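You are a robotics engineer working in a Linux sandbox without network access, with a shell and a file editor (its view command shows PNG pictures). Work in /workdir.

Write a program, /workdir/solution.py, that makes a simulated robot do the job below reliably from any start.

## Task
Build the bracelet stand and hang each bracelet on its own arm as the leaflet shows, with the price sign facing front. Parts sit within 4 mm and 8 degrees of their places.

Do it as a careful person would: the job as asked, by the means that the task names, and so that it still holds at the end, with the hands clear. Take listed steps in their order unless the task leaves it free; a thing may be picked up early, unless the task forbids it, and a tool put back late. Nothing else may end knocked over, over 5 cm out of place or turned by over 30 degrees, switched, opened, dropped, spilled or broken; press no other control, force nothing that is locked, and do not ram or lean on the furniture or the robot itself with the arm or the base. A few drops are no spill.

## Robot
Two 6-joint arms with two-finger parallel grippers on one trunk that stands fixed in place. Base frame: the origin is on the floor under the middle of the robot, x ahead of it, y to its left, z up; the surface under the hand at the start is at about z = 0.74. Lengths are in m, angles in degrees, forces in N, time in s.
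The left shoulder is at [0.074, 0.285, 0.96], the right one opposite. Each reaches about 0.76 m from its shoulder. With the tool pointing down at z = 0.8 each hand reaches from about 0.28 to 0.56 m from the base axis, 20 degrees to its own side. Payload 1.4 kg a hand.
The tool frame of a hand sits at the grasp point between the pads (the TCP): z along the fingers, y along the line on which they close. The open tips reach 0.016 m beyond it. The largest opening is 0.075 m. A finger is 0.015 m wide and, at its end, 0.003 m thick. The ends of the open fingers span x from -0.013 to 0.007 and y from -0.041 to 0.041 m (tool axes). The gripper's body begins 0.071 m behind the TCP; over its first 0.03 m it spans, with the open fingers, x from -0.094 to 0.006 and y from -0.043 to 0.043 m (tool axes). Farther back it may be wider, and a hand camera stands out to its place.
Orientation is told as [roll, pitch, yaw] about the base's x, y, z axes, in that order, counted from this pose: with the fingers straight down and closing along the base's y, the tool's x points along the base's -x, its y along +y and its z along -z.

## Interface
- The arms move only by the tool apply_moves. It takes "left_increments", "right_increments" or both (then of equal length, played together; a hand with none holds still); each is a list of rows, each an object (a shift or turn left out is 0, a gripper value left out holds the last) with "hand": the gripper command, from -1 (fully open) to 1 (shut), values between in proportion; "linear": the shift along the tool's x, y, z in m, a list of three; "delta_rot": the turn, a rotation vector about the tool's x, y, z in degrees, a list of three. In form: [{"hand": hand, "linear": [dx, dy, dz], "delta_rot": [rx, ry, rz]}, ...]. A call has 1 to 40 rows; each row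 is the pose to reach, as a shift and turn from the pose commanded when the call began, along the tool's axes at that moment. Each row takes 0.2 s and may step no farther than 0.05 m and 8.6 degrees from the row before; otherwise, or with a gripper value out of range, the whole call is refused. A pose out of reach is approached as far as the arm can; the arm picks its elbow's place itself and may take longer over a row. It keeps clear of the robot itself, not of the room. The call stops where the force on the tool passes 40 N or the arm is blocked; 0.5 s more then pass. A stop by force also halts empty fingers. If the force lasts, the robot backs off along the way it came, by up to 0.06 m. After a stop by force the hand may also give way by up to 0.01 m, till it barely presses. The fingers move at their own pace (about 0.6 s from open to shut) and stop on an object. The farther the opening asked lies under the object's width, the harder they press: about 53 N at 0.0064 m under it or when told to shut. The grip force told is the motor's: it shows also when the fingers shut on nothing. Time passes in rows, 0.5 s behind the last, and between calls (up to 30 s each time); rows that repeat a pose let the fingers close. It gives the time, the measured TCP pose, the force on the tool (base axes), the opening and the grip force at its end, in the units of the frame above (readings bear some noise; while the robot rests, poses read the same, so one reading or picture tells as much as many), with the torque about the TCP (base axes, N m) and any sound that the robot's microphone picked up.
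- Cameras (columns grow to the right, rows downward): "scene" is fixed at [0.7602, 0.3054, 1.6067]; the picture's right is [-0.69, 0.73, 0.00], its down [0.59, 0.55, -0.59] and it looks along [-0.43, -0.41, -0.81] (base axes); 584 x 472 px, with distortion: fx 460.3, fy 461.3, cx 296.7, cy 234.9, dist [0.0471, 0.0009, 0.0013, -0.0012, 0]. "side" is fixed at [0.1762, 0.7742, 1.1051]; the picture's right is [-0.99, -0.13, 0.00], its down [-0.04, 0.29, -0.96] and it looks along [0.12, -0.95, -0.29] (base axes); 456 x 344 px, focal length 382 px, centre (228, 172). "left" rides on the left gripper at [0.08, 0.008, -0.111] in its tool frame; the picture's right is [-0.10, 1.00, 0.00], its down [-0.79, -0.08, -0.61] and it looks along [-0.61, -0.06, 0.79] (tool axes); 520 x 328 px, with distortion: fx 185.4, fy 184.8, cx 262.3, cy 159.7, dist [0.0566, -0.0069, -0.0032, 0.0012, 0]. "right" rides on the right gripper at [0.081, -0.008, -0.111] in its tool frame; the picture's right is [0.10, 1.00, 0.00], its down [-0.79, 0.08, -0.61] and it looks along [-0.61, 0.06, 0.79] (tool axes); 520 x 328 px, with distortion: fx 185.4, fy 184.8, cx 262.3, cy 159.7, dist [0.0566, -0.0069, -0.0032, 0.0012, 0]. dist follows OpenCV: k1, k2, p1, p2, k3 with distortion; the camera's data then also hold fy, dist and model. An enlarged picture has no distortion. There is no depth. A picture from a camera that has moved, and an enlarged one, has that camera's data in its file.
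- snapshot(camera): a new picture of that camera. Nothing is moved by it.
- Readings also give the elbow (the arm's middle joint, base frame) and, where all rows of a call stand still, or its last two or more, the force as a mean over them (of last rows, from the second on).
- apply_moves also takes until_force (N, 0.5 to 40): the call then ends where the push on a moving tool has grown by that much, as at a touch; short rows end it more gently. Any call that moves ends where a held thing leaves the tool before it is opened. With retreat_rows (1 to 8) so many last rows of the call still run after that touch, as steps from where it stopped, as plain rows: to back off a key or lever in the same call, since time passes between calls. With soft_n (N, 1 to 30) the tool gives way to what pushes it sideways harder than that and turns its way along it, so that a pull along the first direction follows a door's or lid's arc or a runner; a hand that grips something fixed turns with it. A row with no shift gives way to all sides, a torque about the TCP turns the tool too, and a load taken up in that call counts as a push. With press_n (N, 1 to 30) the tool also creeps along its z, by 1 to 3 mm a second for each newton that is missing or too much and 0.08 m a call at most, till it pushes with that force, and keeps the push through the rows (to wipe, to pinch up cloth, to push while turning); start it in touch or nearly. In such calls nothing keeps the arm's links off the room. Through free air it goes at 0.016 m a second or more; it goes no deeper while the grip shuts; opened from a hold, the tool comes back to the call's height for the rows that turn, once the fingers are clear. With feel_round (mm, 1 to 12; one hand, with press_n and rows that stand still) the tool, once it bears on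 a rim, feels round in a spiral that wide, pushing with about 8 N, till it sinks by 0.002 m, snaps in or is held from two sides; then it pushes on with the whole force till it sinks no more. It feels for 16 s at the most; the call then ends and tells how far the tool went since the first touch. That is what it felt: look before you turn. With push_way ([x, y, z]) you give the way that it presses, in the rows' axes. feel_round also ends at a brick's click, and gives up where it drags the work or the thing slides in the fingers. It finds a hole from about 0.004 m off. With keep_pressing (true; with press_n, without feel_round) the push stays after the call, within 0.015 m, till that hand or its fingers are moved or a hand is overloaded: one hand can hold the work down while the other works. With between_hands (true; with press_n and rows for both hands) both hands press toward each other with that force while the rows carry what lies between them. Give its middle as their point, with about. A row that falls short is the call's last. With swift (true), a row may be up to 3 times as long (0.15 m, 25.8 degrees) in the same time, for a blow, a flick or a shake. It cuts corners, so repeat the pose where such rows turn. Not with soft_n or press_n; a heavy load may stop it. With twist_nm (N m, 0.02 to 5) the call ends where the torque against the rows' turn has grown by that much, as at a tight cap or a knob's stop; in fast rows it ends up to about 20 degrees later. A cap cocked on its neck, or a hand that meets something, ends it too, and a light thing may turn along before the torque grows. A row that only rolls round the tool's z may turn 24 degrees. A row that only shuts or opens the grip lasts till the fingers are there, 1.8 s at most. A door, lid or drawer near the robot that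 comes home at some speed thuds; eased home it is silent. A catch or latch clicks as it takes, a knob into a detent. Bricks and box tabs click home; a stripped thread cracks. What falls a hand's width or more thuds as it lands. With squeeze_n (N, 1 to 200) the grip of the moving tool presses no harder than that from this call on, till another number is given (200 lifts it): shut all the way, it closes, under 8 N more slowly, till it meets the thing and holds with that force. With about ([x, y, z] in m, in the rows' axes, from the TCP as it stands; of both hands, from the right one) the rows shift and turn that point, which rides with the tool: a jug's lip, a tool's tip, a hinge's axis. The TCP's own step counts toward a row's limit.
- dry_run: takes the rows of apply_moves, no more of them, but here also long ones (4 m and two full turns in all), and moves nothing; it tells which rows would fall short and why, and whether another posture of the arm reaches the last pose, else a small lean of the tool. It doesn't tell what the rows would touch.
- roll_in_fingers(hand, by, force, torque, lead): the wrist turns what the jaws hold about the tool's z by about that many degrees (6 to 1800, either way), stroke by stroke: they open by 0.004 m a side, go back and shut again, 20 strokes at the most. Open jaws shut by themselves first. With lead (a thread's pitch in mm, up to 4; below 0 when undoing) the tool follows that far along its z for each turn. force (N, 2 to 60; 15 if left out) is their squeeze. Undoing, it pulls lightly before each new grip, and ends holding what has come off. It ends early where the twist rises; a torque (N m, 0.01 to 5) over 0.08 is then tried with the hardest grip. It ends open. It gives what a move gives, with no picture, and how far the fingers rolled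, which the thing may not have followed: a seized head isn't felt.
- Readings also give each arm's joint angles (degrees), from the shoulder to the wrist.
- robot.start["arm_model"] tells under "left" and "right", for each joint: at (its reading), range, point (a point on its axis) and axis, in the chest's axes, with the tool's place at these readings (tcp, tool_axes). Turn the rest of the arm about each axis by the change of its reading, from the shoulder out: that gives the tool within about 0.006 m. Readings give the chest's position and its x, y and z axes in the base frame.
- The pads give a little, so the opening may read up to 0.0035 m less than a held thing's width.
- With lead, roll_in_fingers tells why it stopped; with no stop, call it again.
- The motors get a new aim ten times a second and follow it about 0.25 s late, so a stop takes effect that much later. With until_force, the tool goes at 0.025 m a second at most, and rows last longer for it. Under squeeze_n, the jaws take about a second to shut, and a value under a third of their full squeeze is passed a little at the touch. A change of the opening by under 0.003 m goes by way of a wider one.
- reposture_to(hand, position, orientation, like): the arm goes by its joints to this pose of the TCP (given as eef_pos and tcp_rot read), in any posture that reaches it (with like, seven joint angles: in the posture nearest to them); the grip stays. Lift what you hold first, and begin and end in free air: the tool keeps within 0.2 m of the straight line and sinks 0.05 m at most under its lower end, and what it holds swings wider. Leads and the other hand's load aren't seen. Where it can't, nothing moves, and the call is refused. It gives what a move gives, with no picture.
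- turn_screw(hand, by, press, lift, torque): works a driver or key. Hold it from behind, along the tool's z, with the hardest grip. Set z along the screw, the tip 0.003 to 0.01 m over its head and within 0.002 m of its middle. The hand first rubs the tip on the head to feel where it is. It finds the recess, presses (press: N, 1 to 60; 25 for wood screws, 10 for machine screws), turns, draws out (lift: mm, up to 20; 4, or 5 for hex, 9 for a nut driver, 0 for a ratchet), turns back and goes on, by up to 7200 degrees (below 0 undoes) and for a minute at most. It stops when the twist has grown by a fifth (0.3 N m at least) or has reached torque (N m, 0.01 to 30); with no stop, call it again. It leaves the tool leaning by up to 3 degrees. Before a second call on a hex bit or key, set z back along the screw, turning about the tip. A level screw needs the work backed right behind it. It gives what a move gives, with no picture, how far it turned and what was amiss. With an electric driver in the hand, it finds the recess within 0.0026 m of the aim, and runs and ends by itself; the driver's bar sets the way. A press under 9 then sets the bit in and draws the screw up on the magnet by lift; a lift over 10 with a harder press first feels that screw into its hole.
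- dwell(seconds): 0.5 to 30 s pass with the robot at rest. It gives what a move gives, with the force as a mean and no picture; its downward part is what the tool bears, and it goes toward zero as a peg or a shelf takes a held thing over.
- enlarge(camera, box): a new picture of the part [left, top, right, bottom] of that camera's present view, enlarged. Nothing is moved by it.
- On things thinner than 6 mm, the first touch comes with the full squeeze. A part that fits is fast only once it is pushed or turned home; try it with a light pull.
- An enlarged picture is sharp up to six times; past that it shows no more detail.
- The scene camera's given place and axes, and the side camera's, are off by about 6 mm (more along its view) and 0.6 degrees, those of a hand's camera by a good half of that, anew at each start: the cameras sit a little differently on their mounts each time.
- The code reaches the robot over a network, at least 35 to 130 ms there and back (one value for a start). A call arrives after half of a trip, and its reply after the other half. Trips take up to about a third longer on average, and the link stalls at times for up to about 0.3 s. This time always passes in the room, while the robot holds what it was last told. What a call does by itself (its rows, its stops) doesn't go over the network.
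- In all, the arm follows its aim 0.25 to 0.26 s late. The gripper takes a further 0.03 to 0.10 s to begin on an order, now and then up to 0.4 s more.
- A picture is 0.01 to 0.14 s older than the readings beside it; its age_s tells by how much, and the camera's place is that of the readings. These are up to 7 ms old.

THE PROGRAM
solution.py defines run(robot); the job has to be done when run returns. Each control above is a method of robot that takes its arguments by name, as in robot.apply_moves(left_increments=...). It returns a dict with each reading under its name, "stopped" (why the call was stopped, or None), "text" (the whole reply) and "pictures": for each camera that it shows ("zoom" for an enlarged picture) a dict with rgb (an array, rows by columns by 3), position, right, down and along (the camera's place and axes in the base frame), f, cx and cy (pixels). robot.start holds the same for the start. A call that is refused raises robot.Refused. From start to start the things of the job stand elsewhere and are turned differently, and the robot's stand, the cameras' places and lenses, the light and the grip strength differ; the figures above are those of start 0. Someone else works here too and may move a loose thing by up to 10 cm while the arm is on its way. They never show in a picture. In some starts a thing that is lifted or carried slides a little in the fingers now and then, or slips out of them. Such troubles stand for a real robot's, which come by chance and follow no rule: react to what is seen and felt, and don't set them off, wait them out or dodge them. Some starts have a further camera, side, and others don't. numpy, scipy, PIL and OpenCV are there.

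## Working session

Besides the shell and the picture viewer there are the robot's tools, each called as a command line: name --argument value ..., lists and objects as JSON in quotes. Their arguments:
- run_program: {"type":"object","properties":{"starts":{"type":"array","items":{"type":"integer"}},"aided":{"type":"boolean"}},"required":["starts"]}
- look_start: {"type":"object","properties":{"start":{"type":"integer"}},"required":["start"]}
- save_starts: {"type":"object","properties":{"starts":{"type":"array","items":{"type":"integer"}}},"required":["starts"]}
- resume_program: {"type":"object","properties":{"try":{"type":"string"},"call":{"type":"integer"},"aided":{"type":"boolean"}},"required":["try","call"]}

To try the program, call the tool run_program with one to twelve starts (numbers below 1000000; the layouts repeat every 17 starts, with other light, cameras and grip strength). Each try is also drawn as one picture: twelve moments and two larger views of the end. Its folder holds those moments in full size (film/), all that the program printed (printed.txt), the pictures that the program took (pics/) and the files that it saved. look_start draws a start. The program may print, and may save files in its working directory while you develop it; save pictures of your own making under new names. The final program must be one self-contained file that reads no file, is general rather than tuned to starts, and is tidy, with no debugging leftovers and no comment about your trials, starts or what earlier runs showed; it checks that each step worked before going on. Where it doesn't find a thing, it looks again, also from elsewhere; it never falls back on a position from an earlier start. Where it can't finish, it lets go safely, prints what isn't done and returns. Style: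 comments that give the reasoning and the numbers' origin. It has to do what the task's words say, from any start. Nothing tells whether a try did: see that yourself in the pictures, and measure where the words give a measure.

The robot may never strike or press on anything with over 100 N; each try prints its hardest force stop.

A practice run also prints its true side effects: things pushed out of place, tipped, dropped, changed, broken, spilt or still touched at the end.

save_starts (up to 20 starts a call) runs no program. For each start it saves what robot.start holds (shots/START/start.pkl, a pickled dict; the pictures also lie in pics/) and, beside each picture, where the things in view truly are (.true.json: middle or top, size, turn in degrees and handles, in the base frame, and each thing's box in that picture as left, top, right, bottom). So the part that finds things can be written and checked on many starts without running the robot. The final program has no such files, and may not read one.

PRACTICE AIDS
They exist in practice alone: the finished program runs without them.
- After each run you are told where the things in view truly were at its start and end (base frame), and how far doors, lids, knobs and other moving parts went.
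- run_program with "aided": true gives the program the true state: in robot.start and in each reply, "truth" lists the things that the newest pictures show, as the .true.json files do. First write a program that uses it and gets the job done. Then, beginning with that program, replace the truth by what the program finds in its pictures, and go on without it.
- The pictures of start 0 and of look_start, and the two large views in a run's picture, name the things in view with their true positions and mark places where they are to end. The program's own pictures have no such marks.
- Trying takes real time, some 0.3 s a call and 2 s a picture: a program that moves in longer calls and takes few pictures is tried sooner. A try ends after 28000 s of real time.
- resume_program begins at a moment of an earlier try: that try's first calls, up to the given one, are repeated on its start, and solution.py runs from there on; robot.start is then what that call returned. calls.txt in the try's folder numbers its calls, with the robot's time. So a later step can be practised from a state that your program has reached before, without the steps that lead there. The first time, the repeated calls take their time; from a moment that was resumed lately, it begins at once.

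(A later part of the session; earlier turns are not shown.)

```bash
cd /workdir; cat src/g_planning.py src/f_looking.py
```

```text
# ------------------------------------------------------------------------------------ choosing grasps

# The open fingers keep this far from a part, and come and go along this much of the tool's axis.
PLAY, BACK = 0.007, 0.036
# A part waits this far over its joint; a shorter move would be spoilt by the joints' sticking.
HOVER = 0.012
# The costs below are rough risks on one scale, on which passing a part to the other hand counts this much.
PASSING = 2.5

Hold = namedtuple("Hold", "cost hand grasp width poses")


class Site:
    """Where a part is taken or left: the poses that it may have, and the shifts that lead it away."""

    def __init__(self, poses, way, costs=0.0):
        self.poses, self.way = np.reshape(poses, (-1, 4, 4)), np.array(way, float)
        self.costs = costs * np.ones(len(self.poses))

    def stops(self, H):
        """Hand poses that the site calls for, each with the gap between the pads and the part."""
        return ([(H @ at(z=-back), PLAY) for back in (0, BACK / 2, BACK)]
                + [(at(*shift) @ H, 0) for shift in self.way])

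    def postures(self, hand, grasps, slack):
        """Cost for each grasp and each of the poses, from the nearness of the joints' ends."""
        H, slack = (self.poses[None] @ grasps[:, None]).reshape(-1, 4, 4), min(slack, 1.0)
        index = np.flatnonzero(headroom(inverse(hand.side, H)) > -slack)
        least = np.min([headroom(inverse(hand.side, T)) for T, _ in self.stops(H[index])], 0)
        costs = np.full(len(H), np.inf)
        costs[index] = np.where(least > -slack, 2.5 * np.exp(-least / 7), np.inf)
        return costs.reshape(len(grasps), -1) + self.costs

    def crowding(self, hand, grasps, widths, costs, obstacles, slack):
        """Adds to such costs, for each grasp's best poses, what the nearness of obstacles is worth."""
        most = min(max(12, 1500 // len(costs)), costs.shape[1])
        costs = np.where(costs <= np.sort(costs, 1)[:, most - 1:most], costs, np.inf)
        g, p = np.nonzero(np.isfinite(costs))
        room = np.full(len(g), 0.03)
        for T, play in self.stops(self.poses[p] @ grasps[g]):
            i = np.flatnonzero(room > -0.001 * slack)
            if len(i):
                points = arm_balls(hand.side, inverse(hand.side, T[i]), widths[g[i]] + 2 * play)
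                room[i] = np.minimum(room[i], arm_room(points, obstacles))
        costs[g, p] += np.where(room > -0.001 * slack, 5 * np.exp(-np.maximum(room, -0.004) / 0.004), np.inf)
        return costs


def bar_through(part):
    """The bar that runs through a bracelet; None if there is none."""
    return next((bar for bar in part.world.bodies if bar.kind == "bar" and part.kind in BRACELETS and not bar.lost
                 and (abs((inv(bar.pose) @ part.pose)[:3, 3]) < [0.085, 0.02, 0.025]).all()), None)


def origin(part):
    """The site at which a part is taken. A bracelet that hangs is only raised off its bar."""
    return Site(part.pose, [(0, 0, 0.005)] if bar_through(part) else [(0, 0, 0.015), (0, 0, 0.032)])


class Joint:
    """A plug-in joint. The part sinks by depth to its seat on the parent; tip is its spot that enters first."""

    def __init__(self, parent, seat, depth, lead_in, tip=EYE):
        self.parent, self.seat, self.depth, self.lead_in, self.tip = parent, seat, depth, lead_in, tip

    def pose(self, height=0.0):
        return self.parent.pose @ at(z=height) @ self.seat

    @property
    def mouth(self):
        return self.pose(self.depth) @ self.tip

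    def guesses(self):
        """Poses that a part may have been left in here, home or on the rim, each with its covariance and parent."""
        return [(self.seat, spread([0.0003, 0.0003, 0.001], 0.7), self.parent),
                (at(z=self.depth) @ self.seat, spread([0.003, 0.003, 0.002], 2), self.parent)]

    def take(self, part):
        part.put(*self.guesses()[0])
        part.give = spread([0.0005, 0.0005, 0.005], 1.5)

    def holds(self, part):
        return part.parent is self.parent and (part.bears or gap(part.local @ self.tip, self.seat @ self.tip)[0] < 0.003)

    def site(self, part):
        return Site(self.pose() @ part.shape.turns, [(0, 0, self.depth / 2), (0, 0, self.depth + HOVER)])


class Peg:
    """A bracelet's place on an arm of a bar. Unless exact, any place on that arm will do."""
    # The ring's inside, and how far its middle hangs under the bar's axis.
    INSIDE = Beads.CIRCLE - Beads.BEAD
    DROOP = INSIDE - 0.0155

    def __init__(self, parent, x, exact):
        self.parent, self.seat, self.exact = parent, at(x, 0, -self.DROOP) @ rz(90), exact

    def guesses(self):
        return [(at(x) @ self.seat @ rz(yaw), spread([0.001, 0.004, 0.001], [3, 6, 7]), self.parent)
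                for x in (0, -0.012, 0.012, -0.024, 0.024) for yaw in (0, -18, 18)]

    def take(self, part):
        part.put(*self.guesses()[0])

    def holds(self, part):
        # The task allows 4 mm and 8 degrees; a little of that is left to the error of sight.
        off, askew = abs(part.local[0, 3] - self.seat[0, 3]), np.degrees(np.arccos(min(abs(part.local[0, 1]), 1)))
        return part.parent is self.parent and (off < 0.0035 and askew < 7.5 if self.exact else off < 0.03)

    def site(self, part):
        """The ring is let go just over the bar. A lean, for the hand's sake, swings out by itself; a twist stays."""
        bar, x = self.parent.pose, self.seat[0, 3]
        # The bar dips under the ring by the play in its socket, so that the ring lands a little farther out.
        release = bar @ at(-0.0005 * np.sign(x), 0, 0.003) @ self.seat
        yaw, lean = (a.ravel() for a in np.meshgrid([-12, -4, 0, 4, 12], [-24, -12, 0, 12, 24]))
        poses = release @ at(z=self.INSIDE) @ rz(yaw) @ rx(lean) @ at(z=-self.INSIDE)
        # It comes from 22 mm past the bar's end, with the bar in its middle.
        outs = [0] if bar_through(part) else np.linspace(0, 0.108 - abs(x), 3)
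        way = [np.sign(x) * out * bar[:3, 0] + [0, 0, 0.008 * (len(outs) > 1)] for out in outs]
        others, balls = scenery(part, self.parent), part.shape.balls
        room = np.min([clearance(apply(at(*s) @ poses, balls[:, :3]), balls[:, 3], others) for s in way], 0)
        costs = (yaw / 2.5) ** 2 + (lean / 20) ** 2 + 3 * np.exp(-room / 0.003)
        keep = np.argsort(costs)[:17]
        return Site(chain(poses[keep], part.shape.turns), way, np.repeat(costs[keep], len(part.shape.turns)))


def scenery(part, *without):
    """The obstacles that stay while a part is handled."""
    return [(SHAPES["trunk"], EYE)] + [b.obstacle for b in part.world.bodies if b not in (part, *without)]


def best_holds(hand, sites, grasps, widths, costs, obstacles, slack=0.0):
    """Grasps that serve at all the sites, best first. With slack the hand may graze things by so many mm."""
    tables = []
    for site in sites:
        tables.append(np.vstack([site.postures(hand, grasps[i:i + 100], slack) for i in range(0, len(grasps), 100)]))
        keep = np.isfinite(tables[-1]).any(1)
        grasps, widths, costs, tables = grasps[keep], widths[keep], costs[keep], [t[keep] for t in tables]
        if not keep.any():
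            return []
    least = costs + sum(t.min(1) for t in tables)
    order, found = np.argsort(least), []
    for first in range(0, len(order), 100):
        i, rated = order[first:first + 100], []
        if len(found) > 30 and min(f.cost for f in found) < least[i[0]] + 0.3:
            break
        for site, table in zip(sites, tables):
            if len(i):
                rated.append(site.crowding(hand, grasps[i], widths[i], table[i], obstacles, slack))
                keep = np.isfinite(rated[-1]).any(1)
                i, rated = i[keep], [r[keep] for r in rated]
        found += [Hold(costs[k] + sum(r[n].min() for r in rated), hand, grasps[k], widths[k],
                       [site.poses[r[n].argmin()] for site, r in zip(sites, rated)]) for n, k in enumerate(i)]
    return sorted(found, key=lambda f: f.cost)


def hand_balls(hold):
    """The balls of a hand that holds a part or backs away from it, in the part's frame."""
    fingers = [apply(at(y=s * (hold.width / 2 + play)), FINGER_BALLS[:, :3] * [1, s, 1])
               for play in (0, PLAY) for s in (1, -1)]
    return apply(hold.grasp, np.vstack([np.array(ARM_BALLS[6])[:, :3]] + fingers))


def sharing(first, second):
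    """For each pair from two lists of holds, the cost of having both hands on the part."""
    radii = np.r_[RADII[HAND], RADII[FINGERS]]
    theirs = np.vstack([hand_balls(hold) for hold in second])
    gaps = np.array([((cdist(theirs, hand_balls(hold)) - radii).min(1).reshape(len(second), -1) - radii).min(1)
                     for hold in first])
    return np.where(gaps > 0.004, PASSING + 5 * np.exp(-abs(gaps) / 0.005), np.inf)


def meeting(giver, taker, part, obstacles):
    """A pose of the part in free air at which one hold can follow the other; None if there is none."""
    one, two = giver.hand.side, taker.hand.side
    poses = forward(one, uniform(LOW + 8, HIGH - 8, (20000, 6))) @ inv(giver.grasp)
    poses = poses[(abs(poses[:, :3, 3] - [0.4, 0, 1.02]) < [0.2, 0.25, 0.16]).all(1)]
    poses = (at(*RANDOM.normal(0, 0.04, (3, 12, 1))) @ poses).reshape(-1, 4, 4)
    q = np.array([inverse(side, poses @ hold.grasp @ at(z=-back))
                  for back in (0, BACK + 0.02) for side, hold in ((one, giver), (two, taker))])
    spare = headroom(q).min(0)
    for i in np.argsort(-spare)[:40]:
        a, b = arm_balls(one, q[0, i], giver.width), arm_balls(two, q[1, i], taker.width)
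        apart = cdist(a, b) - RADII - RADII[:, None]
        apart[HAND, HAND] = 1
        load = apply(poses[i], part.shape.balls[:, :3])
        if (spare[i] > 4 and apart.min() > 0.025 and arm_room(np.array([a, b]), obstacles).min() > 0.028
                and clearance(load[None], part.shape.balls[:, 3], obstacles)[0] > 0.028):
            return poses[i]
    return None


def plan(part, goal, slack=0):
    """The holds that bring a part to its goal, from the first (or present) one on.

    The last has the part's final pose; one that takes the part from the other hand has their meeting pose first.
    A part at the very end of the reach calls for more samples and for slack: a finger may brush the table.
    """
    hands, obstacles = part.world.arms, scenery(part)
    there, (grasps, widths, costs) = goal.site(part), part.shape.grasps(4000 * (1 + 2 * slack))
    if part.kind in POSTS or part.kind in ("cone", "sign"):
        # The hand's own camera sees the joint only in this band before the fingers.
        costs = costs + 0.8 * (abs(inv(grasps)[:, 0, 3] - 0.042) > 0.033)

    def some(hand, site):
        """Holds of all sorts that serve at one site."""
        found = best_holds(hand, [site], grasps[::3], widths[::3], 0 * costs[::3], obstacles, slack)[:60]
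        own = {g.tobytes(): c for g, c in zip(grasps, costs)}
        found = [hold._replace(cost=hold.cost + own[hold.grasp.tobytes()]) for hold in found]
        return found + best_holds(hand, [site], grasps[1::3], widths[1::3], costs[1::3], obstacles, slack)[:40]

    if part.parent in hands:
        here, now = None, Hold(0, part.parent, inv(part.local), part.parent.opening, [])
        direct = best_holds(now.hand, [there], now.grasp[None], np.array([now.width]), np.zeros(1), obstacles, slack + 1.5)
    else:
        here = origin(part)
        direct = sum((best_holds(hand, [here, there], grasps, widths, costs, obstacles, slack)[:1] for hand in hands), [])
    best = min(direct, key=lambda hold: hold.cost, default=None)
    bound = np.inf if best is None else best.cost - (0 if here else 3)
    chains, givers = [], hands if bound > PASSING + 1 and not bar_through(part) else []
    firsts = {hand: some(hand, here) if here else [now] * (hand is now.hand) for hand in givers}
    lasts = {hand: some(hand, there) for hand in givers}
    for hand in (hand for hand in givers if firsts[hand]):
        start, direct_ends, own_ends = firsts[hand], lasts[hand.other], lasts[hand]
        before = np.array([hold.cost for hold in start])[:, None]
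        if direct_ends:
            total = before + sharing(start, direct_ends) + [hold.cost for hold in direct_ends]
            chains += [(total[i, j], [start[i], direct_ends[j]]) for j, i in enumerate(total.argmin(0))]
        if own_ends:
            # The other hand holds the part for a moment, so that this one can take it anew.
            middles = [Hold(costs[k], hand.other, grasps[k], widths[k], []) for k in choice(len(grasps), 80)]
            into, onward = before + sharing(start, middles), sharing(middles, own_ends) + [h.cost for h in own_ends]
            chains += [(into[:, m].min() + hold.cost + onward[m].min(),
                        [start[into[:, m].argmin()], hold, own_ends[onward[m].argmin()]]) for m, hold in enumerate(middles)]
    for cost, holds in sorted(chains, key=lambda c: c[0])[:25]:
        if cost < bound:
            poses = [meeting(a, b, part, obstacles) for a, b in zip(holds, holds[1:])]
            if all(pose is not None for pose in poses):
                return holds[:1] + [hold._replace(poses=[pose] + hold.poses) for hold, pose in zip(holds[1:], poses)]
    if best is None and slack == 4:
        raise Missing(part, "has no grasp that brings it to its place")
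    return [best] if best else plan(part, goal, slack + 2)


# -------------------------------------------------------------------------------------------- looking

def raw_pixels(lens, camera, points):
    """Where points fall in a camera's plain picture, and whether they are within it."""
    c = apply(inv(camera), points)
    flat = c[:, :2] / np.maximum(c[:, 2:], 1e-3)
    k1, k2 = lens.get("dist", (0, 0))[:2]
    r2 = np.minimum((flat ** 2).sum(1, keepdims=True), 3)
    u = flat * (1 + k1 * r2 + k2 * r2 ** 2) * lens["f"] + [lens["cx"], lens["cy"]]
    return u, ((u > 4) & (u < np.array(lens["rgb"].shape[1::-1]) - 5)).all(1)


def unhidden(eye, points, things):
    free = np.ones(len(points), bool)
    for shape, T in things:
        back = inv(T)
        free &= ~shape.hides(apply(back, points), apply(back, [eye])[0], -0.001)
    return free


def share_seen(world, name, points, *without):
    """The share of some points that a camera sees, were it not for the bodies named."""
    camera = world.cameras[name].pose
    things = [(b.shape, b.pose) for b in world.bodies if b not in without]
    things += [(Balls(arm.balls(), RADII), EYE) for arm in world.arms]
    return np.mean(raw_pixels(world.lenses[name], camera, points)[1] & unhidden(camera[:3, 3], points, things))


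def picture(world, name, points=None):
    """A new view of all that a camera sees, or an enlarged one of some points."""
    lens = world.lenses[name]
    size = np.array(lens["rgb"].shape[1::-1])
    low, high = 0 * size, size
    if points is not None:
        u = np.clip(raw_pixels(lens, world.cameras[name].pose, points)[0], 0, size)
        # Enlarging gains detail up to six times.
        span = size * np.clip(((np.ptp(u, axis=0) + 8) / size).max(), 1 / 6, 1)
        low = np.clip((u.max(0) + u.min(0) - span) / 2, 0, size - span)
        high = low + span
    reply = world.call("enlarge", camera=name, box=[int(round(x)) for x in (*low, *high)])
    return View(world, name, reply["pictures"]["zoom"])


def cube(pose, half):
    return apply(pose, np.array(rectangle(2, 2, -1) + rectangle(2, 2, 1)) * half)


def hull_of(body, margin=0.012):
    return cube(body.pose @ at(*body.shape.middle), np.ptp(body.shape.corners, axis=0) / 2 + margin)


def in_hand(local, shift, degrees):
    """Covariance of a held part, in its own axes, from standard deviations in the tool's."""
    A = adjoint(inv(local))
    return A @ spread(shift, degrees) @ A.T


def neighbours(world, centre, *without):
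    near = [(b.shape.distance(apply(inv(b.pose), [centre]))[0], b) for b in world.bodies
            if b.kind not in FIXTURES + ("slot",) and b not in without]
    return [b for distance, b in sorted(near, key=lambda n: n[0])[:6] if distance < 0.1]


def ray(camera, body):
    """The direction in which a body has a camera, in the body's axes."""
    eye = (inv(body.pose) @ camera.pose)[:3, 3]
    return eye / norm(eye)


def edge_on(camera, body):
    """Whether a camera sees a flat part from near its plane, where a shift in that plane goes unnoticed."""
    return abs(ray(camera, body)[1]) < (0.25 if body.kind in BRACELETS else 0.4 if body.kind == "sign" else 0)


def second_fit(view, body, shifted):
    """Matches a body that fits poorly; if shifted, also as if it, what bears it or the looking arm had moved."""
    world = view.world
    # What is joined to it must fit as well. Where that has been seen in its place, only the body can have moved.
    kin = [b for b in world.bodies if b is not body and b.root is body.root and in_sight(view, b) > 3]
    steady = any(view.matched.get(b, (0, 0, 0))[2] > 30 for b in kin)
    bodies = [body] + [b for b in kin if not steady and b.kind not in BRACELETS][:4]
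    tries = 12 if body.kind in BRACELETS else 4
    best = Match(view, bodies, tries)
    for size in (0.3, 1) * (shifted and not (body.kind in BRACELETS and edge_on(view, body))):
        if best.quality[0] < 0.72:
            before, node = world.snapshot(), body
            while isinstance(node, Body) and (node is body or not steady):
                node.loosen(node.give * size ** 2)
                node = node.parent
            for arm in {body.root.parent, view.parent.parent} - {None}:
                arm.loosen(4 * size ** 2)
            match = Match(view, bodies, int(5 * tries * size))
            if (match.quality[0] > max(best.quality[0] + 0.12, 0.72) and match.score > best.score + 0.03
                    and match.length[0] > 0.6 * best.length[0]):
                best = match
            else:
                world.restore(before)
    # A poor match may bear out a place, but not move it far: it may have caught on a neighbour's edge.
    good = best.support[0] > 0.58 and best.weakest[0] > 0.25 and (best.quality[0] > 0.72 or norm(best.x[:3]) < 0.003)
    if good:
        best.commit()
    return bool(good)


def fit(view, bodies, extras=(), shifted=True):
    """Matches bodies, and extras where they fit. Tells for each body: True, False, or None if it is unseen."""
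    verdict, together = dict.fromkeys(bodies), [*bodies, *extras]
    while together:
        match = Match(view, together, 4)
        seen = [b for b, length in zip(together, match.length) if length >= 8]
        good = [b for b, quality in zip(together, match.quality) if quality > (0.8 if b in bodies else 0.7)]
        verdict.update({b: b in good for b, length in zip(together, match.length) if length >= 16 and b in bodies})
        if good == seen:
            match.commit()
            break
        together = good
    return {b: second_fit(view, b, shifted) if seen is False else seen for b, seen in verdict.items()}


def look(world, name, bodies, points, enlarged=True, shifted=True):
    """Takes a picture and matches the bodies named, along with what else stands about the points."""
    view = picture(world, name, points if enlarged else None)
    verdict = fit(view, bodies, neighbours(world, points.mean(0), *bodies), shifted)
    world.remove(view)
    return verdict


def go_and_see(hand, points, *without, across=np.zeros((3, 1)), floor=TABLE):
    """Brings the hand's camera to where it sees the points, best at right angles to the columns of across."""
    world, n, centre = hand.world, 1500, points.mean(0)
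    mount = world.cameras[hand.name].local
    # The upper third of the picture is free of the fingers.
    rays = np.c_[uniform(-0.6, 0.6, n), uniform(-0.6, -0.25, n), np.ones(n)]
    ranges = uniform(0.17, 0.42, n)
    spots = apply(mount, rays / norm(rays, axis=1)[:, None] * ranges[:, None])
    poses = tool(*centre, uniform(-180, 180, n), uniform(0, 80, n)) @ rz(uniform(-100, 100, n)) @ at(*-spots.T)
    q, eyes = inverse(hand.side, poses), (poses @ mount)[:, :3, 3]
    costs = 8 * ranges + norm((q - hand.angles) * hand.LEVER, axis=1) + uniform(0, 0.3, n)
    costs += 3 * norm((eyes - centre) / ranges[:, None] @ across, axis=1)
    order = np.flatnonzero((headroom(q) > 4) & (poses[:, 2, 3] > floor + 0.04))
    order = order[np.argsort(costs[order])][:300]
    obstacles = hand.obstacles()
    things = hand.obstacles(*without)
    order = order[hand.room(q[order], obstacles) > 0.025] if len(order) else order
    for i in sorted(order[:80], key=lambda i: costs[i] - 4 * unhidden(eyes[i], points, things).mean())[:3]:
        try:
            hand.travel(poses[i])
            return True
        except Trouble:
            pass
    return False
```

```bash
cd /workdir; cat src/e_moving.py src/d_finding.py
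```

```text
# --------------------------------------------------------------------------------------------- moving

class Balls:
    """Part of an arm as an obstacle for the other."""

    def __init__(self, centres, radii):
        self.centres, self.radii, self.middle = centres, radii, centres.mean(0)
        self.radius = (norm(centres - self.middle, axis=1) + radii).max()

    def distance(self, points):
        return (cdist(points, self.centres) - self.radii).min(1)

    def hides(self, points, eye, grow):
        return behind_balls(points, eye, self.centres, self.radii + grow)


class Friction:
    """The band of leads (aim minus reading, degrees) in which an arm's joints stand still.

    Its middle and half width follow the gravity moment on each joint; the factors were fitted to some
    hundred small moves. A Kalman filter learns this arm's departures from them (12 numbers), the load's
    weight, and the twist by which the robot's commanded pose differs from the one on record here.
    """
    MASSES = {1: (0.9, [0, 0, 0.2]), 2: (0.8, [0.18, 0, 0.05]), 6: (1.0, [-0.044, 0, -0.11])}
    SAG = np.array([0, 0.33, 0.41, 0.2, 0, 0])
    HALF, PER_MOMENT = np.array([0.57, 0.26, 0.55, 0.8, 0.76, 0.8]), np.array([0, 1.72, 1.12, 3, 3, 0])
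    # N m for each degree of lead.
    STIFFNESS = np.array([1.4, 1.4, 1.4, 0.17, 0.17, 0.17])

    def __init__(self, arm):
        self.arm, self.trim, self.P = arm, np.zeros(19), np.diag([0.08] * 6 + [0.12] * 6 + [0.0] * 7) ** 2

    def load(self, weight):
        self.trim[12], self.P[12], self.P[:, 12] = weight, 0, 0
        self.P[12, 12] = (0.3 * weight) ** 2

    def lead(self, q, way):
        """The lead under which the joints move this way (0 for rest), and how it depends on the trim."""
        frames, J, held = links(self.arm.side, q), jacobian(self.arm.side, q), self.arm.held

        def moments(T, point):
            return J.T @ np.r_[UP, np.cross(apply(T, [point])[0], UP)]

        gravity = sum(mass * moments(frames[k], point) * (np.arange(6) <= k) for k, (mass, point) in self.MASSES.items())
        load = moments(frames[6] @ held.local, held.shape.middle) if held else np.zeros(6)
        H = np.c_[np.eye(6), np.diag(way), load / self.STIFFNESS, -57.3 * np.linalg.pinv(J, 0.002)]
        return self.SAG * gravity + way * (self.HALF + self.PER_MOMENT * abs(gravity)) + H @ self.trim, H

    def learn(self, q, way, lead, travel):
        """Takes in the leads that a free move ended with."""
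        self.P[:12, :12] += np.eye(12) * (0.015 ** 2 + min(0.002 * norm(travel), 0.06) ** 2)
        expected, H = self.lead(q, way)
        # Each command is carried out with some 0.5 mm and 0.13 degrees of noise.
        spill = np.linalg.pinv(adjoint(inv(forward(self.arm.side, q))) @ jacobian(self.arm.side, q), 0.005) * 57.3
        used = way != 0
        H, miss = H[used], (lead - expected)[used]
        S = H @ self.P @ H.T + (spill @ spread(0.0005, 0.13) @ spill.T + 0.07 ** 2 * np.eye(6))[used][:, used]
        if used.any() and miss @ np.linalg.solve(S, miss) < 30:
            gain = np.linalg.solve(S, H @ self.P).T
            self.trim, self.P = self.trim + gain @ miss, self.P - gain @ H @ self.P
            self.arm.command, self.trim[13:] = from_twist(self.trim[13:]) @ self.arm.command, 0


class Hand(Arm):
    """An arm under command. All poses and joint angles given to it are true ones, not readings."""
    # How far the hand moves for each degree of a joint, roughly.
    LEVER = np.radians([0.5, 0.5, 0.45, 0.27, 0.2, 0.12])

    def __init__(self, world, name, reading):
        super().__init__(world, name, reading)
        self.command, self.friction, self.width = self.read_pose(reading), Friction(self), 0

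    @property
    def other(self):
        return next(arm for arm in self.world.arms if arm is not self)

    def load(self, part):
        self.held = part
        self.friction.load(part.shape.weight if part else 0)

    def grips(self):
        """Empty fingers shut to nothing; the thinnest part, the sign, keeps them over 1 mm apart."""
        return self.opening > 0.0007

    def play(self, poses, grip=None, rehearse=False):
        """Commands these poses, a row each, with more rows where a step is over the robot's limits."""
        steps = [self.command]
        for pose in poses:
            last, twist = steps[-1], to_twist(inv(steps[-1]) @ pose)
            n = int(max(norm(twist[:3]) / 0.048, np.degrees(norm(twist[3:])) / 8.3)) + 1
            steps += [last @ from_twist(twist * i / n) for i in range(1, n + 1)]
        for first in range(1, len(steps), 40):
            twists = [to_twist(inv(self.command) @ pose) for pose in steps[first:first + 40]]
            rows = [{"linear": t[:3].tolist(), "delta_rot": np.degrees(t[3:]).tolist()} for t in twists]
            if grip is not None:
                rows[0]["hand"] = float(np.clip(1 - 2 * grip / FULL_OPEN, -1, 1))
            arguments = {self.name + "_increments": rows}
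            if rehearse and "short by" in self.world.call("dry_run", **arguments)["text"]:
                raise Trouble(f"the {self.name} arm would meet the robot's body")
            reply = self.world.call("apply_moves", **arguments)
            self.command = self.command @ from_twist(twists[-1])
            fault = reply["stopped"] or next((key for key in reply if "out of reach" in key), None)
            if fault:
                self.resume()
                raise Trouble(f"{self.name} arm: {fault}")

    def resume(self):
        """After a stop the command is known no more; it is near where the arm has come to rest."""
        self.command = forward(self.side, self.q + self.friction.lead(self.q, np.zeros(6))[0])
        J = jacobian(self.side, self.q) * np.radians(1)
        self.friction.P[13:, 13:] += J @ J.T

    def grip(self, opening):
        self.play([self.command] * 2, opening)

    def drive(self, path, push=None, grip=None):
        """Takes the joints through path, a row each, with their friction and backlash made up for.

        A move into touch has push: for each row the wrench (base axes, about the origin) to be exerted.
        """
        path = np.vstack([self.angles, path])
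        # Each row aims ahead the way that its joint will go next. A joint with nowhere to go is let be.
        ways = np.zeros(path.shape)
        for k in range(len(path)):
            ahead = np.vstack([path[k + 1:] - path[k], np.zeros(6)])
            moves = abs(ahead) > 0.04
            ways[k] = np.where(moves.any(0), np.sign(ahead[moves.argmax(0), range(6)]), ways[k - 1] * (k > 0))
        readings = path - self.bias - self.wander + np.where(ways, self.BACKLASH * ways, self.slack)
        aims = readings + [self.friction.lead(q, way)[0] for q, way in zip(readings, ways)]
        if push is not None:
            aims[1:] += [jacobian(self.side, q).T @ w / Friction.STIFFNESS for q, w in zip(path[1:], push)]
        start = self.q
        # The joints get time to take up the slack and to arrive; then the lead is taken off, lest they creep.
        rest = readings[-1] + self.friction.lead(readings[-1], np.zeros(6))[0]
        easing = np.linspace(aims[-1], rest, 2 if push is None else 2 + int(norm(push[-1][:3]) / 4))
        # Near its own body the robot is asked first, since a move that it cuts short loses the command.
        near = arm_room(arm_balls(self.side, aims, self.opening), [(SHAPES["trunk"], EYE)], 0).min() < 0.02
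        self.play(forward(self.side, np.vstack([aims[0], aims, aims[-1], easing])), grip, near or headroom(aims).min() < 0)
        moved = (ways[-1] != 0) & ((ways[-1] * (self.q - start) > 0.1) | (np.ptp(readings, axis=0) > 1))
        self.slack = np.where(moved, self.BACKLASH * ways[-1], self.slack)
        self.pose = forward(self.side, self.angles)
        if push is None:
            self.friction.learn(self.q, ways[-1], aims[-1] - self.q, self.q - start)

    def reach(self, poses):
        q = inverse(self.side, poses)
        if (headroom(q) < -2).any():
            raise Trouble(f"{self.name} arm: pose out of reach")
        return q

    def slide(self, *poses, step=0.004, press=None, point=UP, way=-UP):
        """Moves straight from pose to pose. In touch, a point of the load presses one way with so many N."""
        path = self.reach(np.vstack([line(a, b, step) for a, b in zip((self.pose,) + poses, poses)]))
        if press is None:
            return self.drive(path)
        # The force builds up by 2 N a row.
        path = np.vstack([path] + [path[-1]] * int(press / 2))
        self.drive(path, np.outer(np.minimum(2 + 2 * np.arange(len(path)), press), np.r_[way, np.cross(point, way)]))

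    def withdraw(self, pose):
        """Slides toward a pose for as far as the joints allow."""
        poses = line(self.pose, pose, 0.003)
        poses = poses[np.minimum.accumulate(headroom(inverse(self.side, poses))) > -1.9]
        if len(poses):
            self.slide(poses[-1])

    def dip(self, q, tip):
        """The joint steps that lower a point of the tool's frame by a metre with the shoulder alone."""
        frames = links(self.side, q)
        return np.array([0, np.degrees(1 / apply(inv(frames[0] @ at(0.02)) @ frames[6], [tip])[0, 0]), 0, 0, 0, 0])

    def poised(self, goal, tip, height, askew):
        """The posture from which the shoulder alone, lowering tip by height, puts it where a goal pose has it.

        Wrist joints that are right within askew degrees are left as they stand.
        """
        q = self.reach(goal)
        q[3:] = np.where(abs(q - self.angles) > askew, q, self.angles)[3:]
        for _ in range(2):
            J, point = jacobian(self.side, q)[:, :3], apply(forward(self.side, q), [tip])[0]
            q[:3] += np.degrees(np.linalg.solve(J[:3] + np.cross(J[3:].T, point).T, apply(goal, [tip])[0] - point))
        return q - height * self.dip(q, tip)

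    def line_up(self, posture, askew):
        """Nudges the joints to the angles that posture() gives; tells how many degrees the farthest went.

        A move of all joints ends 1 to 2 mm off, but a joint that is let be stays put. So each is nudged
        only while it reads wrong; 0.06 degrees of yaw or elbow are some 0.4 mm. A nudge has about that
        much noise itself, so the demand is eased as they go on.
        """
        start, extra = self.q, np.zeros(6)
        for count in range(12):
            step, before = posture() - self.angles, self.q
            off = abs(step) > np.array([0.06, 0.45, 0.06, askew, askew, askew]) * (1 + count / 10)
            if not off.any():
                break
            self.drive([self.angles + off * (step + np.sign(step) * extra)])
            extra = np.where(off & (abs(self.q - before) < 0.02), extra + 0.04, 0)
            print("    nudge", (step * off * 100).round(), ((self.q - before) * 100).round())
        return abs(self.q - start).max()

    def lower(self, tip, by):
        path = self.angles + np.linspace(0, by, 2 + int(abs(by) / 0.002))[1:, None] * self.dip(self.angles, tip)
        self.drive(path, 0 * path)

    def obstacles(self, *without):
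        """Everything that this arm must not touch. The other arm's links are given 15 mm more."""
        centres = self.other.balls()
        groups = (slice(0, 5), slice(5, PALM.start), PALM, FINGERS)
        return ([(SHAPES["trunk"], EYE)]
                + [b.obstacle for b in self.world.bodies if b not in without and b is not self.held]
                + [(Balls(centres[g], RADII[g] + more), EYE) for g, more in zip(groups, (0.015, 0.015, 0.006, 0))])

    def room(self, q, obstacles, opening=None, loaded=True):
        """The least gap that the arm and its load keep in each of these postures."""
        points, radii = arm_balls(self.side, q, self.opening if opening is None else opening), RADII
        room = arm_room(points, obstacles)
        if loaded and self.held:
            balls = self.held.shape.balls
            load = apply(forward(self.side, q) @ self.held.local, balls[:, :3])
            own = norm(load[:, :, None] - points[:, None, :PALM.start - 4], axis=3) - radii[:PALM.start - 4]
            room = np.minimum(np.minimum(room, clearance(load, balls[:, 3], obstacles)), own.min((1, 2)) - 0.015)
        return room

    def between(self, a, b, step=0.008):
        return np.linspace(a, b, int(norm((b - a) * self.LEVER) / step) + 2)

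    def route(self, goal, obstacles, opening, margin):
        """Corners of a way to the goal that keeps a margin, or near its ends what these allow; else None."""
        ends = np.array([self.angles, goal])
        hands, spare = forward(self.side, ends), self.room(ends, obstacles, opening) - 0.001

        def free(a, b):
            q = self.between(a, b)
            distance, angle = gap(forward(self.side, q)[:, None], hands)
            need = np.minimum(spare + 12 * margin * (distance + angle / 600), margin).min(1)
            return all((self.room(q[k], obstacles, opening) >= need[k]).all() for k in (slice(0, None, 5), slice(None)))

        def onward(branch):
            pose = forward(self.side, branch[-1])
            size = choice([0.03, 0.08, 0.16])
            shift = size * (RANDOM.normal(0, 0.45, 3) + [0, 0, uniform()] - uniform() * pose[:3, 2])
            q = inverse(self.side, at(*shift) @ pose)
            return q + uniform() ** 2 * 3 * size * (ends.mean(0) - q + RANDOM.normal(0, 25, 6))

        if free(*ends):
            return list(ends)
        # Two trees grow from the ends, mostly upward and backward, till a straight way joins them.
        trees = [[[ends[0]]], [[ends[1]]]]
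        for i in range(500):
            mine, theirs = trees[i % 2], trees[1 - i % 2]
            branch = mine[RANDOM.integers(len(mine))]
            q = onward(branch)
            if headroom(q) > 0 and free(branch[-1], q):
                mine.append(branch + [q])
                nearest = min(theirs, key=lambda b: norm((b[-1] - q) * self.LEVER) * uniform(1, 2))
                if free(q, nearest[-1]):
                    corners = (mine[-1] + nearest[::-1])[::1 - 2 * (i % 2)]
                    way = [0]
                    while way[-1] < len(corners) - 1:
                        way.append(next(k for k in range(len(corners) - 1, way[-1], -1)
                                        if k == way[-1] + 1 or free(corners[way[-1]], corners[k])))
                    return [corners[k] for k in way]
        return None

    def travel(self, pose, grip=None, without=(), short=0.0):
        """Goes to a pose, or to so far short of it, round all obstacles: the nearer they are, the more slowly."""
        goal, obstacles = self.reach(pose), self.obstacles(*without)
        opening = self.opening if grip is None else grip
        corners = self.route(goal, obstacles, opening, 0.022) or self.route(goal, obstacles, opening, 0.008)
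        if corners is None:
            raise Trouble(f"{self.name} arm: no free way")
        q = np.vstack([self.between(a, b, 0.003)[1:] for a, b in zip(corners, corners[1:])])
        q = q[:1 + np.flatnonzero(np.r_[True, gap(forward(self.side, q[1:]), pose)[0] >= short])[-1]]
        steps = norm(np.diff(np.vstack([corners[0], q]), axis=0) * self.LEVER, axis=1)
        gone = np.cumsum(steps)
        pace = np.clip(1.5 * self.room(q, obstacles, opening) - 0.005, 0.005, 0.025 if self.held else 0.04)
        pace = np.minimum(pace, 0.004 + 0.5 * np.minimum(gone, gone[-1] - gone))
        pace = (pace + 0.4 * abs(gone[:, None] - gone)).min(1)
        rows = np.cumsum(steps / pace)
        marks = np.linspace(0, rows[-1], int(rows[-1]) + 2)[1:]
        self.drive(np.array([np.interp(marks, rows, column) for column in q.T]).T, grip=grip)

    def park(self):
        pose = tool(0.2, 0.5 * self.side, 1.05, 50 * self.side, 15)
        if gap(self.pose, pose)[0] > 0.04:
            self.travel(pose)


# ------------------------------------------------------------------------------------- finding things

GRID = 0.004
WORK_AREA = (0.12, 0.96, -0.76, 0.64)
FIXTURES = ("leaflet", "carton")


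class Evidence:
    """How well some views agree that a place holds a paint that no known thing accounts for."""

    def __init__(self, views, area, without=None):
        self.xs, self.ys = np.arange(*area[:2], GRID), np.arange(*area[2:], GRID)
        self.views, self.layers, self.images = views, {}, {}
        self.slim = without is not None and without.shape.draw is not None
        self.covers = [[(b, v.covers(b)) for b in v.world.bodies if b is not without] for v in views]

    def sees(self, point):
        """In how many of the views a point is not hidden."""
        return sum(v.shows(apply(inv(v.pose), [point]), [(b.shape, inv(v.pose) @ b.pose, 0.002) for b, _ in covers])[0]
                   for v, covers in zip(self.views, self.covers))

    def image(self, k, paint):
        """Two channels: the paint's likelihood times the pixel's weight, and that weight."""
        if (k, paint) not in self.images:
            view = self.views[k]
            p = view.paints[paint]
            weight = cv2.resize(view.clear[0].astype(np.uint8) * 255, None, fx=3, fy=3, interpolation=cv2.INTER_NEAREST)
            weight = np.pad(weight, (0, 2))[:p.shape[0], :p.shape[1]]
            for body, mask in self.covers[k]:
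                alike = any(s.paint == paint for s in body.shape.solids)
                weight[mask] = 0 if alike else np.minimum(weight[mask], p[mask])
            self.images[k, paint] = np.dstack([cv2.multiply(p, weight, scale=1 / 255), weight])
        return self.images[k, paint]

    def layer(self, paint, z):
        z = round(z / 0.005) * 0.005
        if (paint, z) not in self.layers:
            total = np.zeros((len(self.ys), len(self.xs), 2), np.float32)
            cells = np.array([[GRID, 0, self.xs[0]], [0, GRID, self.ys[0]], [0, 0, z], [0, 0, 1]])
            for k, view in enumerate(self.views):
                to_camera = inv(view.pose)[:3] @ cells
                lens = np.array([[view.f, 0, view.centre[0]], [0, view.f, view.centre[1]], [0, 0, 1]])
                seen = cv2.warpPerspective(self.image(k, paint), lens @ to_camera, total.shape[1::-1],
                                           flags=cv2.INTER_LINEAR | cv2.WARP_INVERSE_MAP)
                depth = to_camera[2, 0] * np.arange(len(self.xs)) + to_camera[2, 1] * np.arange(len(self.ys))[:, None]
                total += seen * (depth + to_camera[2, 2] > 0.03)[..., None]
            layer = total[..., 0] / (total[..., 1] + 180)
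            # No part is 5 cm thick, so a broad patch of its colour is wall or floor.
            self.layers[paint, z] = cv2.morphologyEx(layer, cv2.MORPH_TOPHAT, np.ones((13, 13))) if self.slim else layer
        return self.layers[paint, z]

    def score(self, shape, pose):
        places = apply(pose, [p for _, p in shape.spots])
        i = np.clip(np.searchsorted(self.xs, places[:, 0] - GRID / 2), 0, len(self.xs) - 1)
        j = np.clip(np.searchsorted(self.ys, places[:, 1] - GRID / 2), 0, len(self.ys) - 1)
        return np.mean([self.layer(paint, z)[row, column]
                        for (paint, _), z, row, column in zip(shape.spots, places[:, 2], j, i)])

    def candidates(self, shape, rest, count, swing=180):
        """The best (score, pose) for a shape in a resting pose, over all places and headings."""
        spots = apply(rest, [p for _, p in shape.spots])
        pad = int(abs(spots[:, :2]).max() * 1.5 / GRID) + 1
        layers = [np.pad(self.layer(paint, z), pad) for (paint, _), z in zip(shape.spots, spots[:, 2])]
        rows, columns = len(self.ys), len(self.xs)
        best, heading = np.zeros((rows, columns)), np.zeros((rows, columns))
        for yaw in np.arange(-swing, swing, np.clip(2 * GRID / shape.radius * 57, 4, 12) // 2 * 2):
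            steps = pad + np.round(apply(rz(yaw), spots)[:, :2] / GRID).astype(int)
            score = sum(layer[j:j + rows, i:i + columns] for layer, (i, j) in zip(layers, steps)) / len(layers)
            heading[score > best] = yaw
            best = np.maximum(best, score)
        peaks = np.argwhere((best == maximum_filter(best, max(7, int(shape.radius / GRID / 3)))) & (best > 0.15))
        found = [(best[j, i], at(self.xs[i], self.ys[j]) @ rz(heading[j, i]) @ rest) for j, i in peaks]
        return sorted(found, key=lambda c: -c[0])[:count]


def resting(pose, shift, degrees, rock=0.2):
    """Covariance, in its own axes, of a thing that lies on a level surface."""
    A = adjoint(inv(at(*pose[:3, 3])) @ pose)
    return A.T @ spread([shift, shift, 0.0003], [rock, rock, degrees]) @ A


def in_sight(view, body):
    """Roughly how many pixels of the body's outline a view could show."""
    spots = apply(inv(view.pose) @ body.pose, [p for _, p in body.shape.spots])
    return view.shows(spots, []).mean() * body.shape.radius * view.f / norm(spots.mean(0))


def confirm(body, views, most=5, tries=4, unseen=0):
    """Fits a body in the views that show it best.

    Gives the share of its outlines that lie on edges, which tends to unseen where little of it shows.
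    """
    ranked = sorted(((in_sight(v, body), v) for v in views if body not in v.matched), key=lambda r: -r[0])
    found, total = 0, 8 + 22 * unseen
    for size, view in ranked[:most]:
        if size > 3:
            match = Match(view, [body], tries)
            found, total = found + match.support[0] * match.length[0], total + match.length[0]
            if match.support[0] > 0.6:
                match.commit()
    return (found + 30 * unseen) / total


def walled_in(body):
    """Whether a body would stand within a bracelet holder, whose many edges suit almost any outline."""
    middle, slots = apply(body.pose, [body.shape.middle]), [b for b in body.world.bodies if b.kind == "slot"]
    return body.kind not in BRACELETS and any(b.shape.distance(apply(inv(b.pose), middle))[0] < 0.015 for b in slots)


def best_guess(body, views, guesses, most=4, tries=4):
    """Puts the body at the best of some (colour score, pose, covariance, parent); gives its edge support."""
    world = body.world
    before, best = world.snapshot(), (0, 0, None)
    for colour, *guess in guesses:
        if colour + 1 > best[0]:
            body.put(*guess)
            for view in views:
                view.matched = {b: m for b, m in view.matched.items() if b is not body}
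            support = confirm(body, views, most, tries)
            if colour + support > best[0] and not walled_in(body):
                best = colour + support, support, world.snapshot()
            world.restore(before)
    if best[2] is not None:
        world.restore(best[2])
    return best[1]


def guesses_for(body, evidence, anyhow):
    """Likely places of a body, best first: (colour score, pose, covariance, parent).

    Unless anyhow, it is taken to stand as it was laid out.
    """
    kind, shape, guesses = body.kind, body.shape, []
    others = [b for b in body.world.bodies if b is not body]
    if kind in FIXTURES:
        # These face the robot from behind the stand. They have the wall's and the table's colours, so only edges tell.
        nearest = max(b.pose[0, 3] + 0.13 for b in others if b.kind == "base")
        return [(score / 3, pose, spread([0.015, 0.03, 0.0003], [0.2, 0.2, 4]), None)
                for score, pose in evidence.candidates(shape, at(z=TABLE), 40, 16) if pose[0, 3] > nearest][:10]
    for rack in (b for b in others if b.kind == "rack"):
        for seat in RACK_SEATS.get(kind, ()):
            if all(gap(b.pose, rack.pose @ seat)[0] > 0.01 for b in others):
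                # The sign has play in its slot, and the cone may face any way.
                guesses.append((evidence.score(shape, rack.pose @ seat) + 0.25, seat,
                                spread(0.0005, [2.0 if kind == "sign" else 0.4, 0.4, 0.7]), rack))
    slabs = [b for b in others if b.kind in ("base", "rack")]

    def possible(pose, level):
        middle = apply(pose, [shape.middle])[0]
        borne = any(b.shape.distance(apply(inv(b.pose), [[*middle[:2], TABLE + 0.01]])) < 0 for b in slabs)
        # The leaflet's pictures and the wall behind it are full of look-alikes.
        behind = any(x > -0.005 and abs(y) < 0.3 for b in others if b.kind == "leaflet" and not b.lost
                     for x, y, _ in apply(inv(b.pose), [middle]))
        return borne == (level > TABLE) and (
            shape.draw is None or 0.17 < middle[0] < 0.78 and not behind and evidence.sees(middle) > 1)

    for level in (TABLE, TABLE + 0.025)[:1 + anyhow]:
        for rest in shape.rests if anyhow else shape.rests[:1]:
            found = (c for c in evidence.candidates(shape, at(z=level) @ rest, 80) if possible(c[1], level))
            for score, pose in islice(found, {"base": 1, "rack": 3}.get(kind, 8)):
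                middle = apply(pose, [shape.middle])[0]
                # Colours alone tell neither an end from the other nor the turn of so slim a thing as a post.
                upright = kind in POSTS and abs(pose[2, 2]) > 0.9
                for yaw in (0, 30, 60) if upright else (0, 180) if kind in ("base", "rack") else (0,):
                    turned = at(*middle) @ rz(yaw) @ at(*-middle) @ pose
                    covariance = resting(turned, 0.003 + shape.radius / 16, 12 if upright else 4)
                    if kind in BRACELETS:
                        covariance += spread(0.0007, [2, 6, 0])
                    # The rack's ends are told apart by what stands in it.
                    filled = sum(max(evidence.score(SHAPES[part], turned @ seat) for seat in RACK_SEATS[part])
                                 for part in ("tall post", "medium post")) if kind == "rack" else 0
                    guesses.append((score + filled / 2, turned, covariance, None))
                    if body.fallen:
                        # It may also lean on something.
                        guesses.append((score - 0.05, at(z=0.008) @ turned, covariance + spread(0.008, 8), None))
    return sorted(guesses, key=lambda g: -g[0])[:16]
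```

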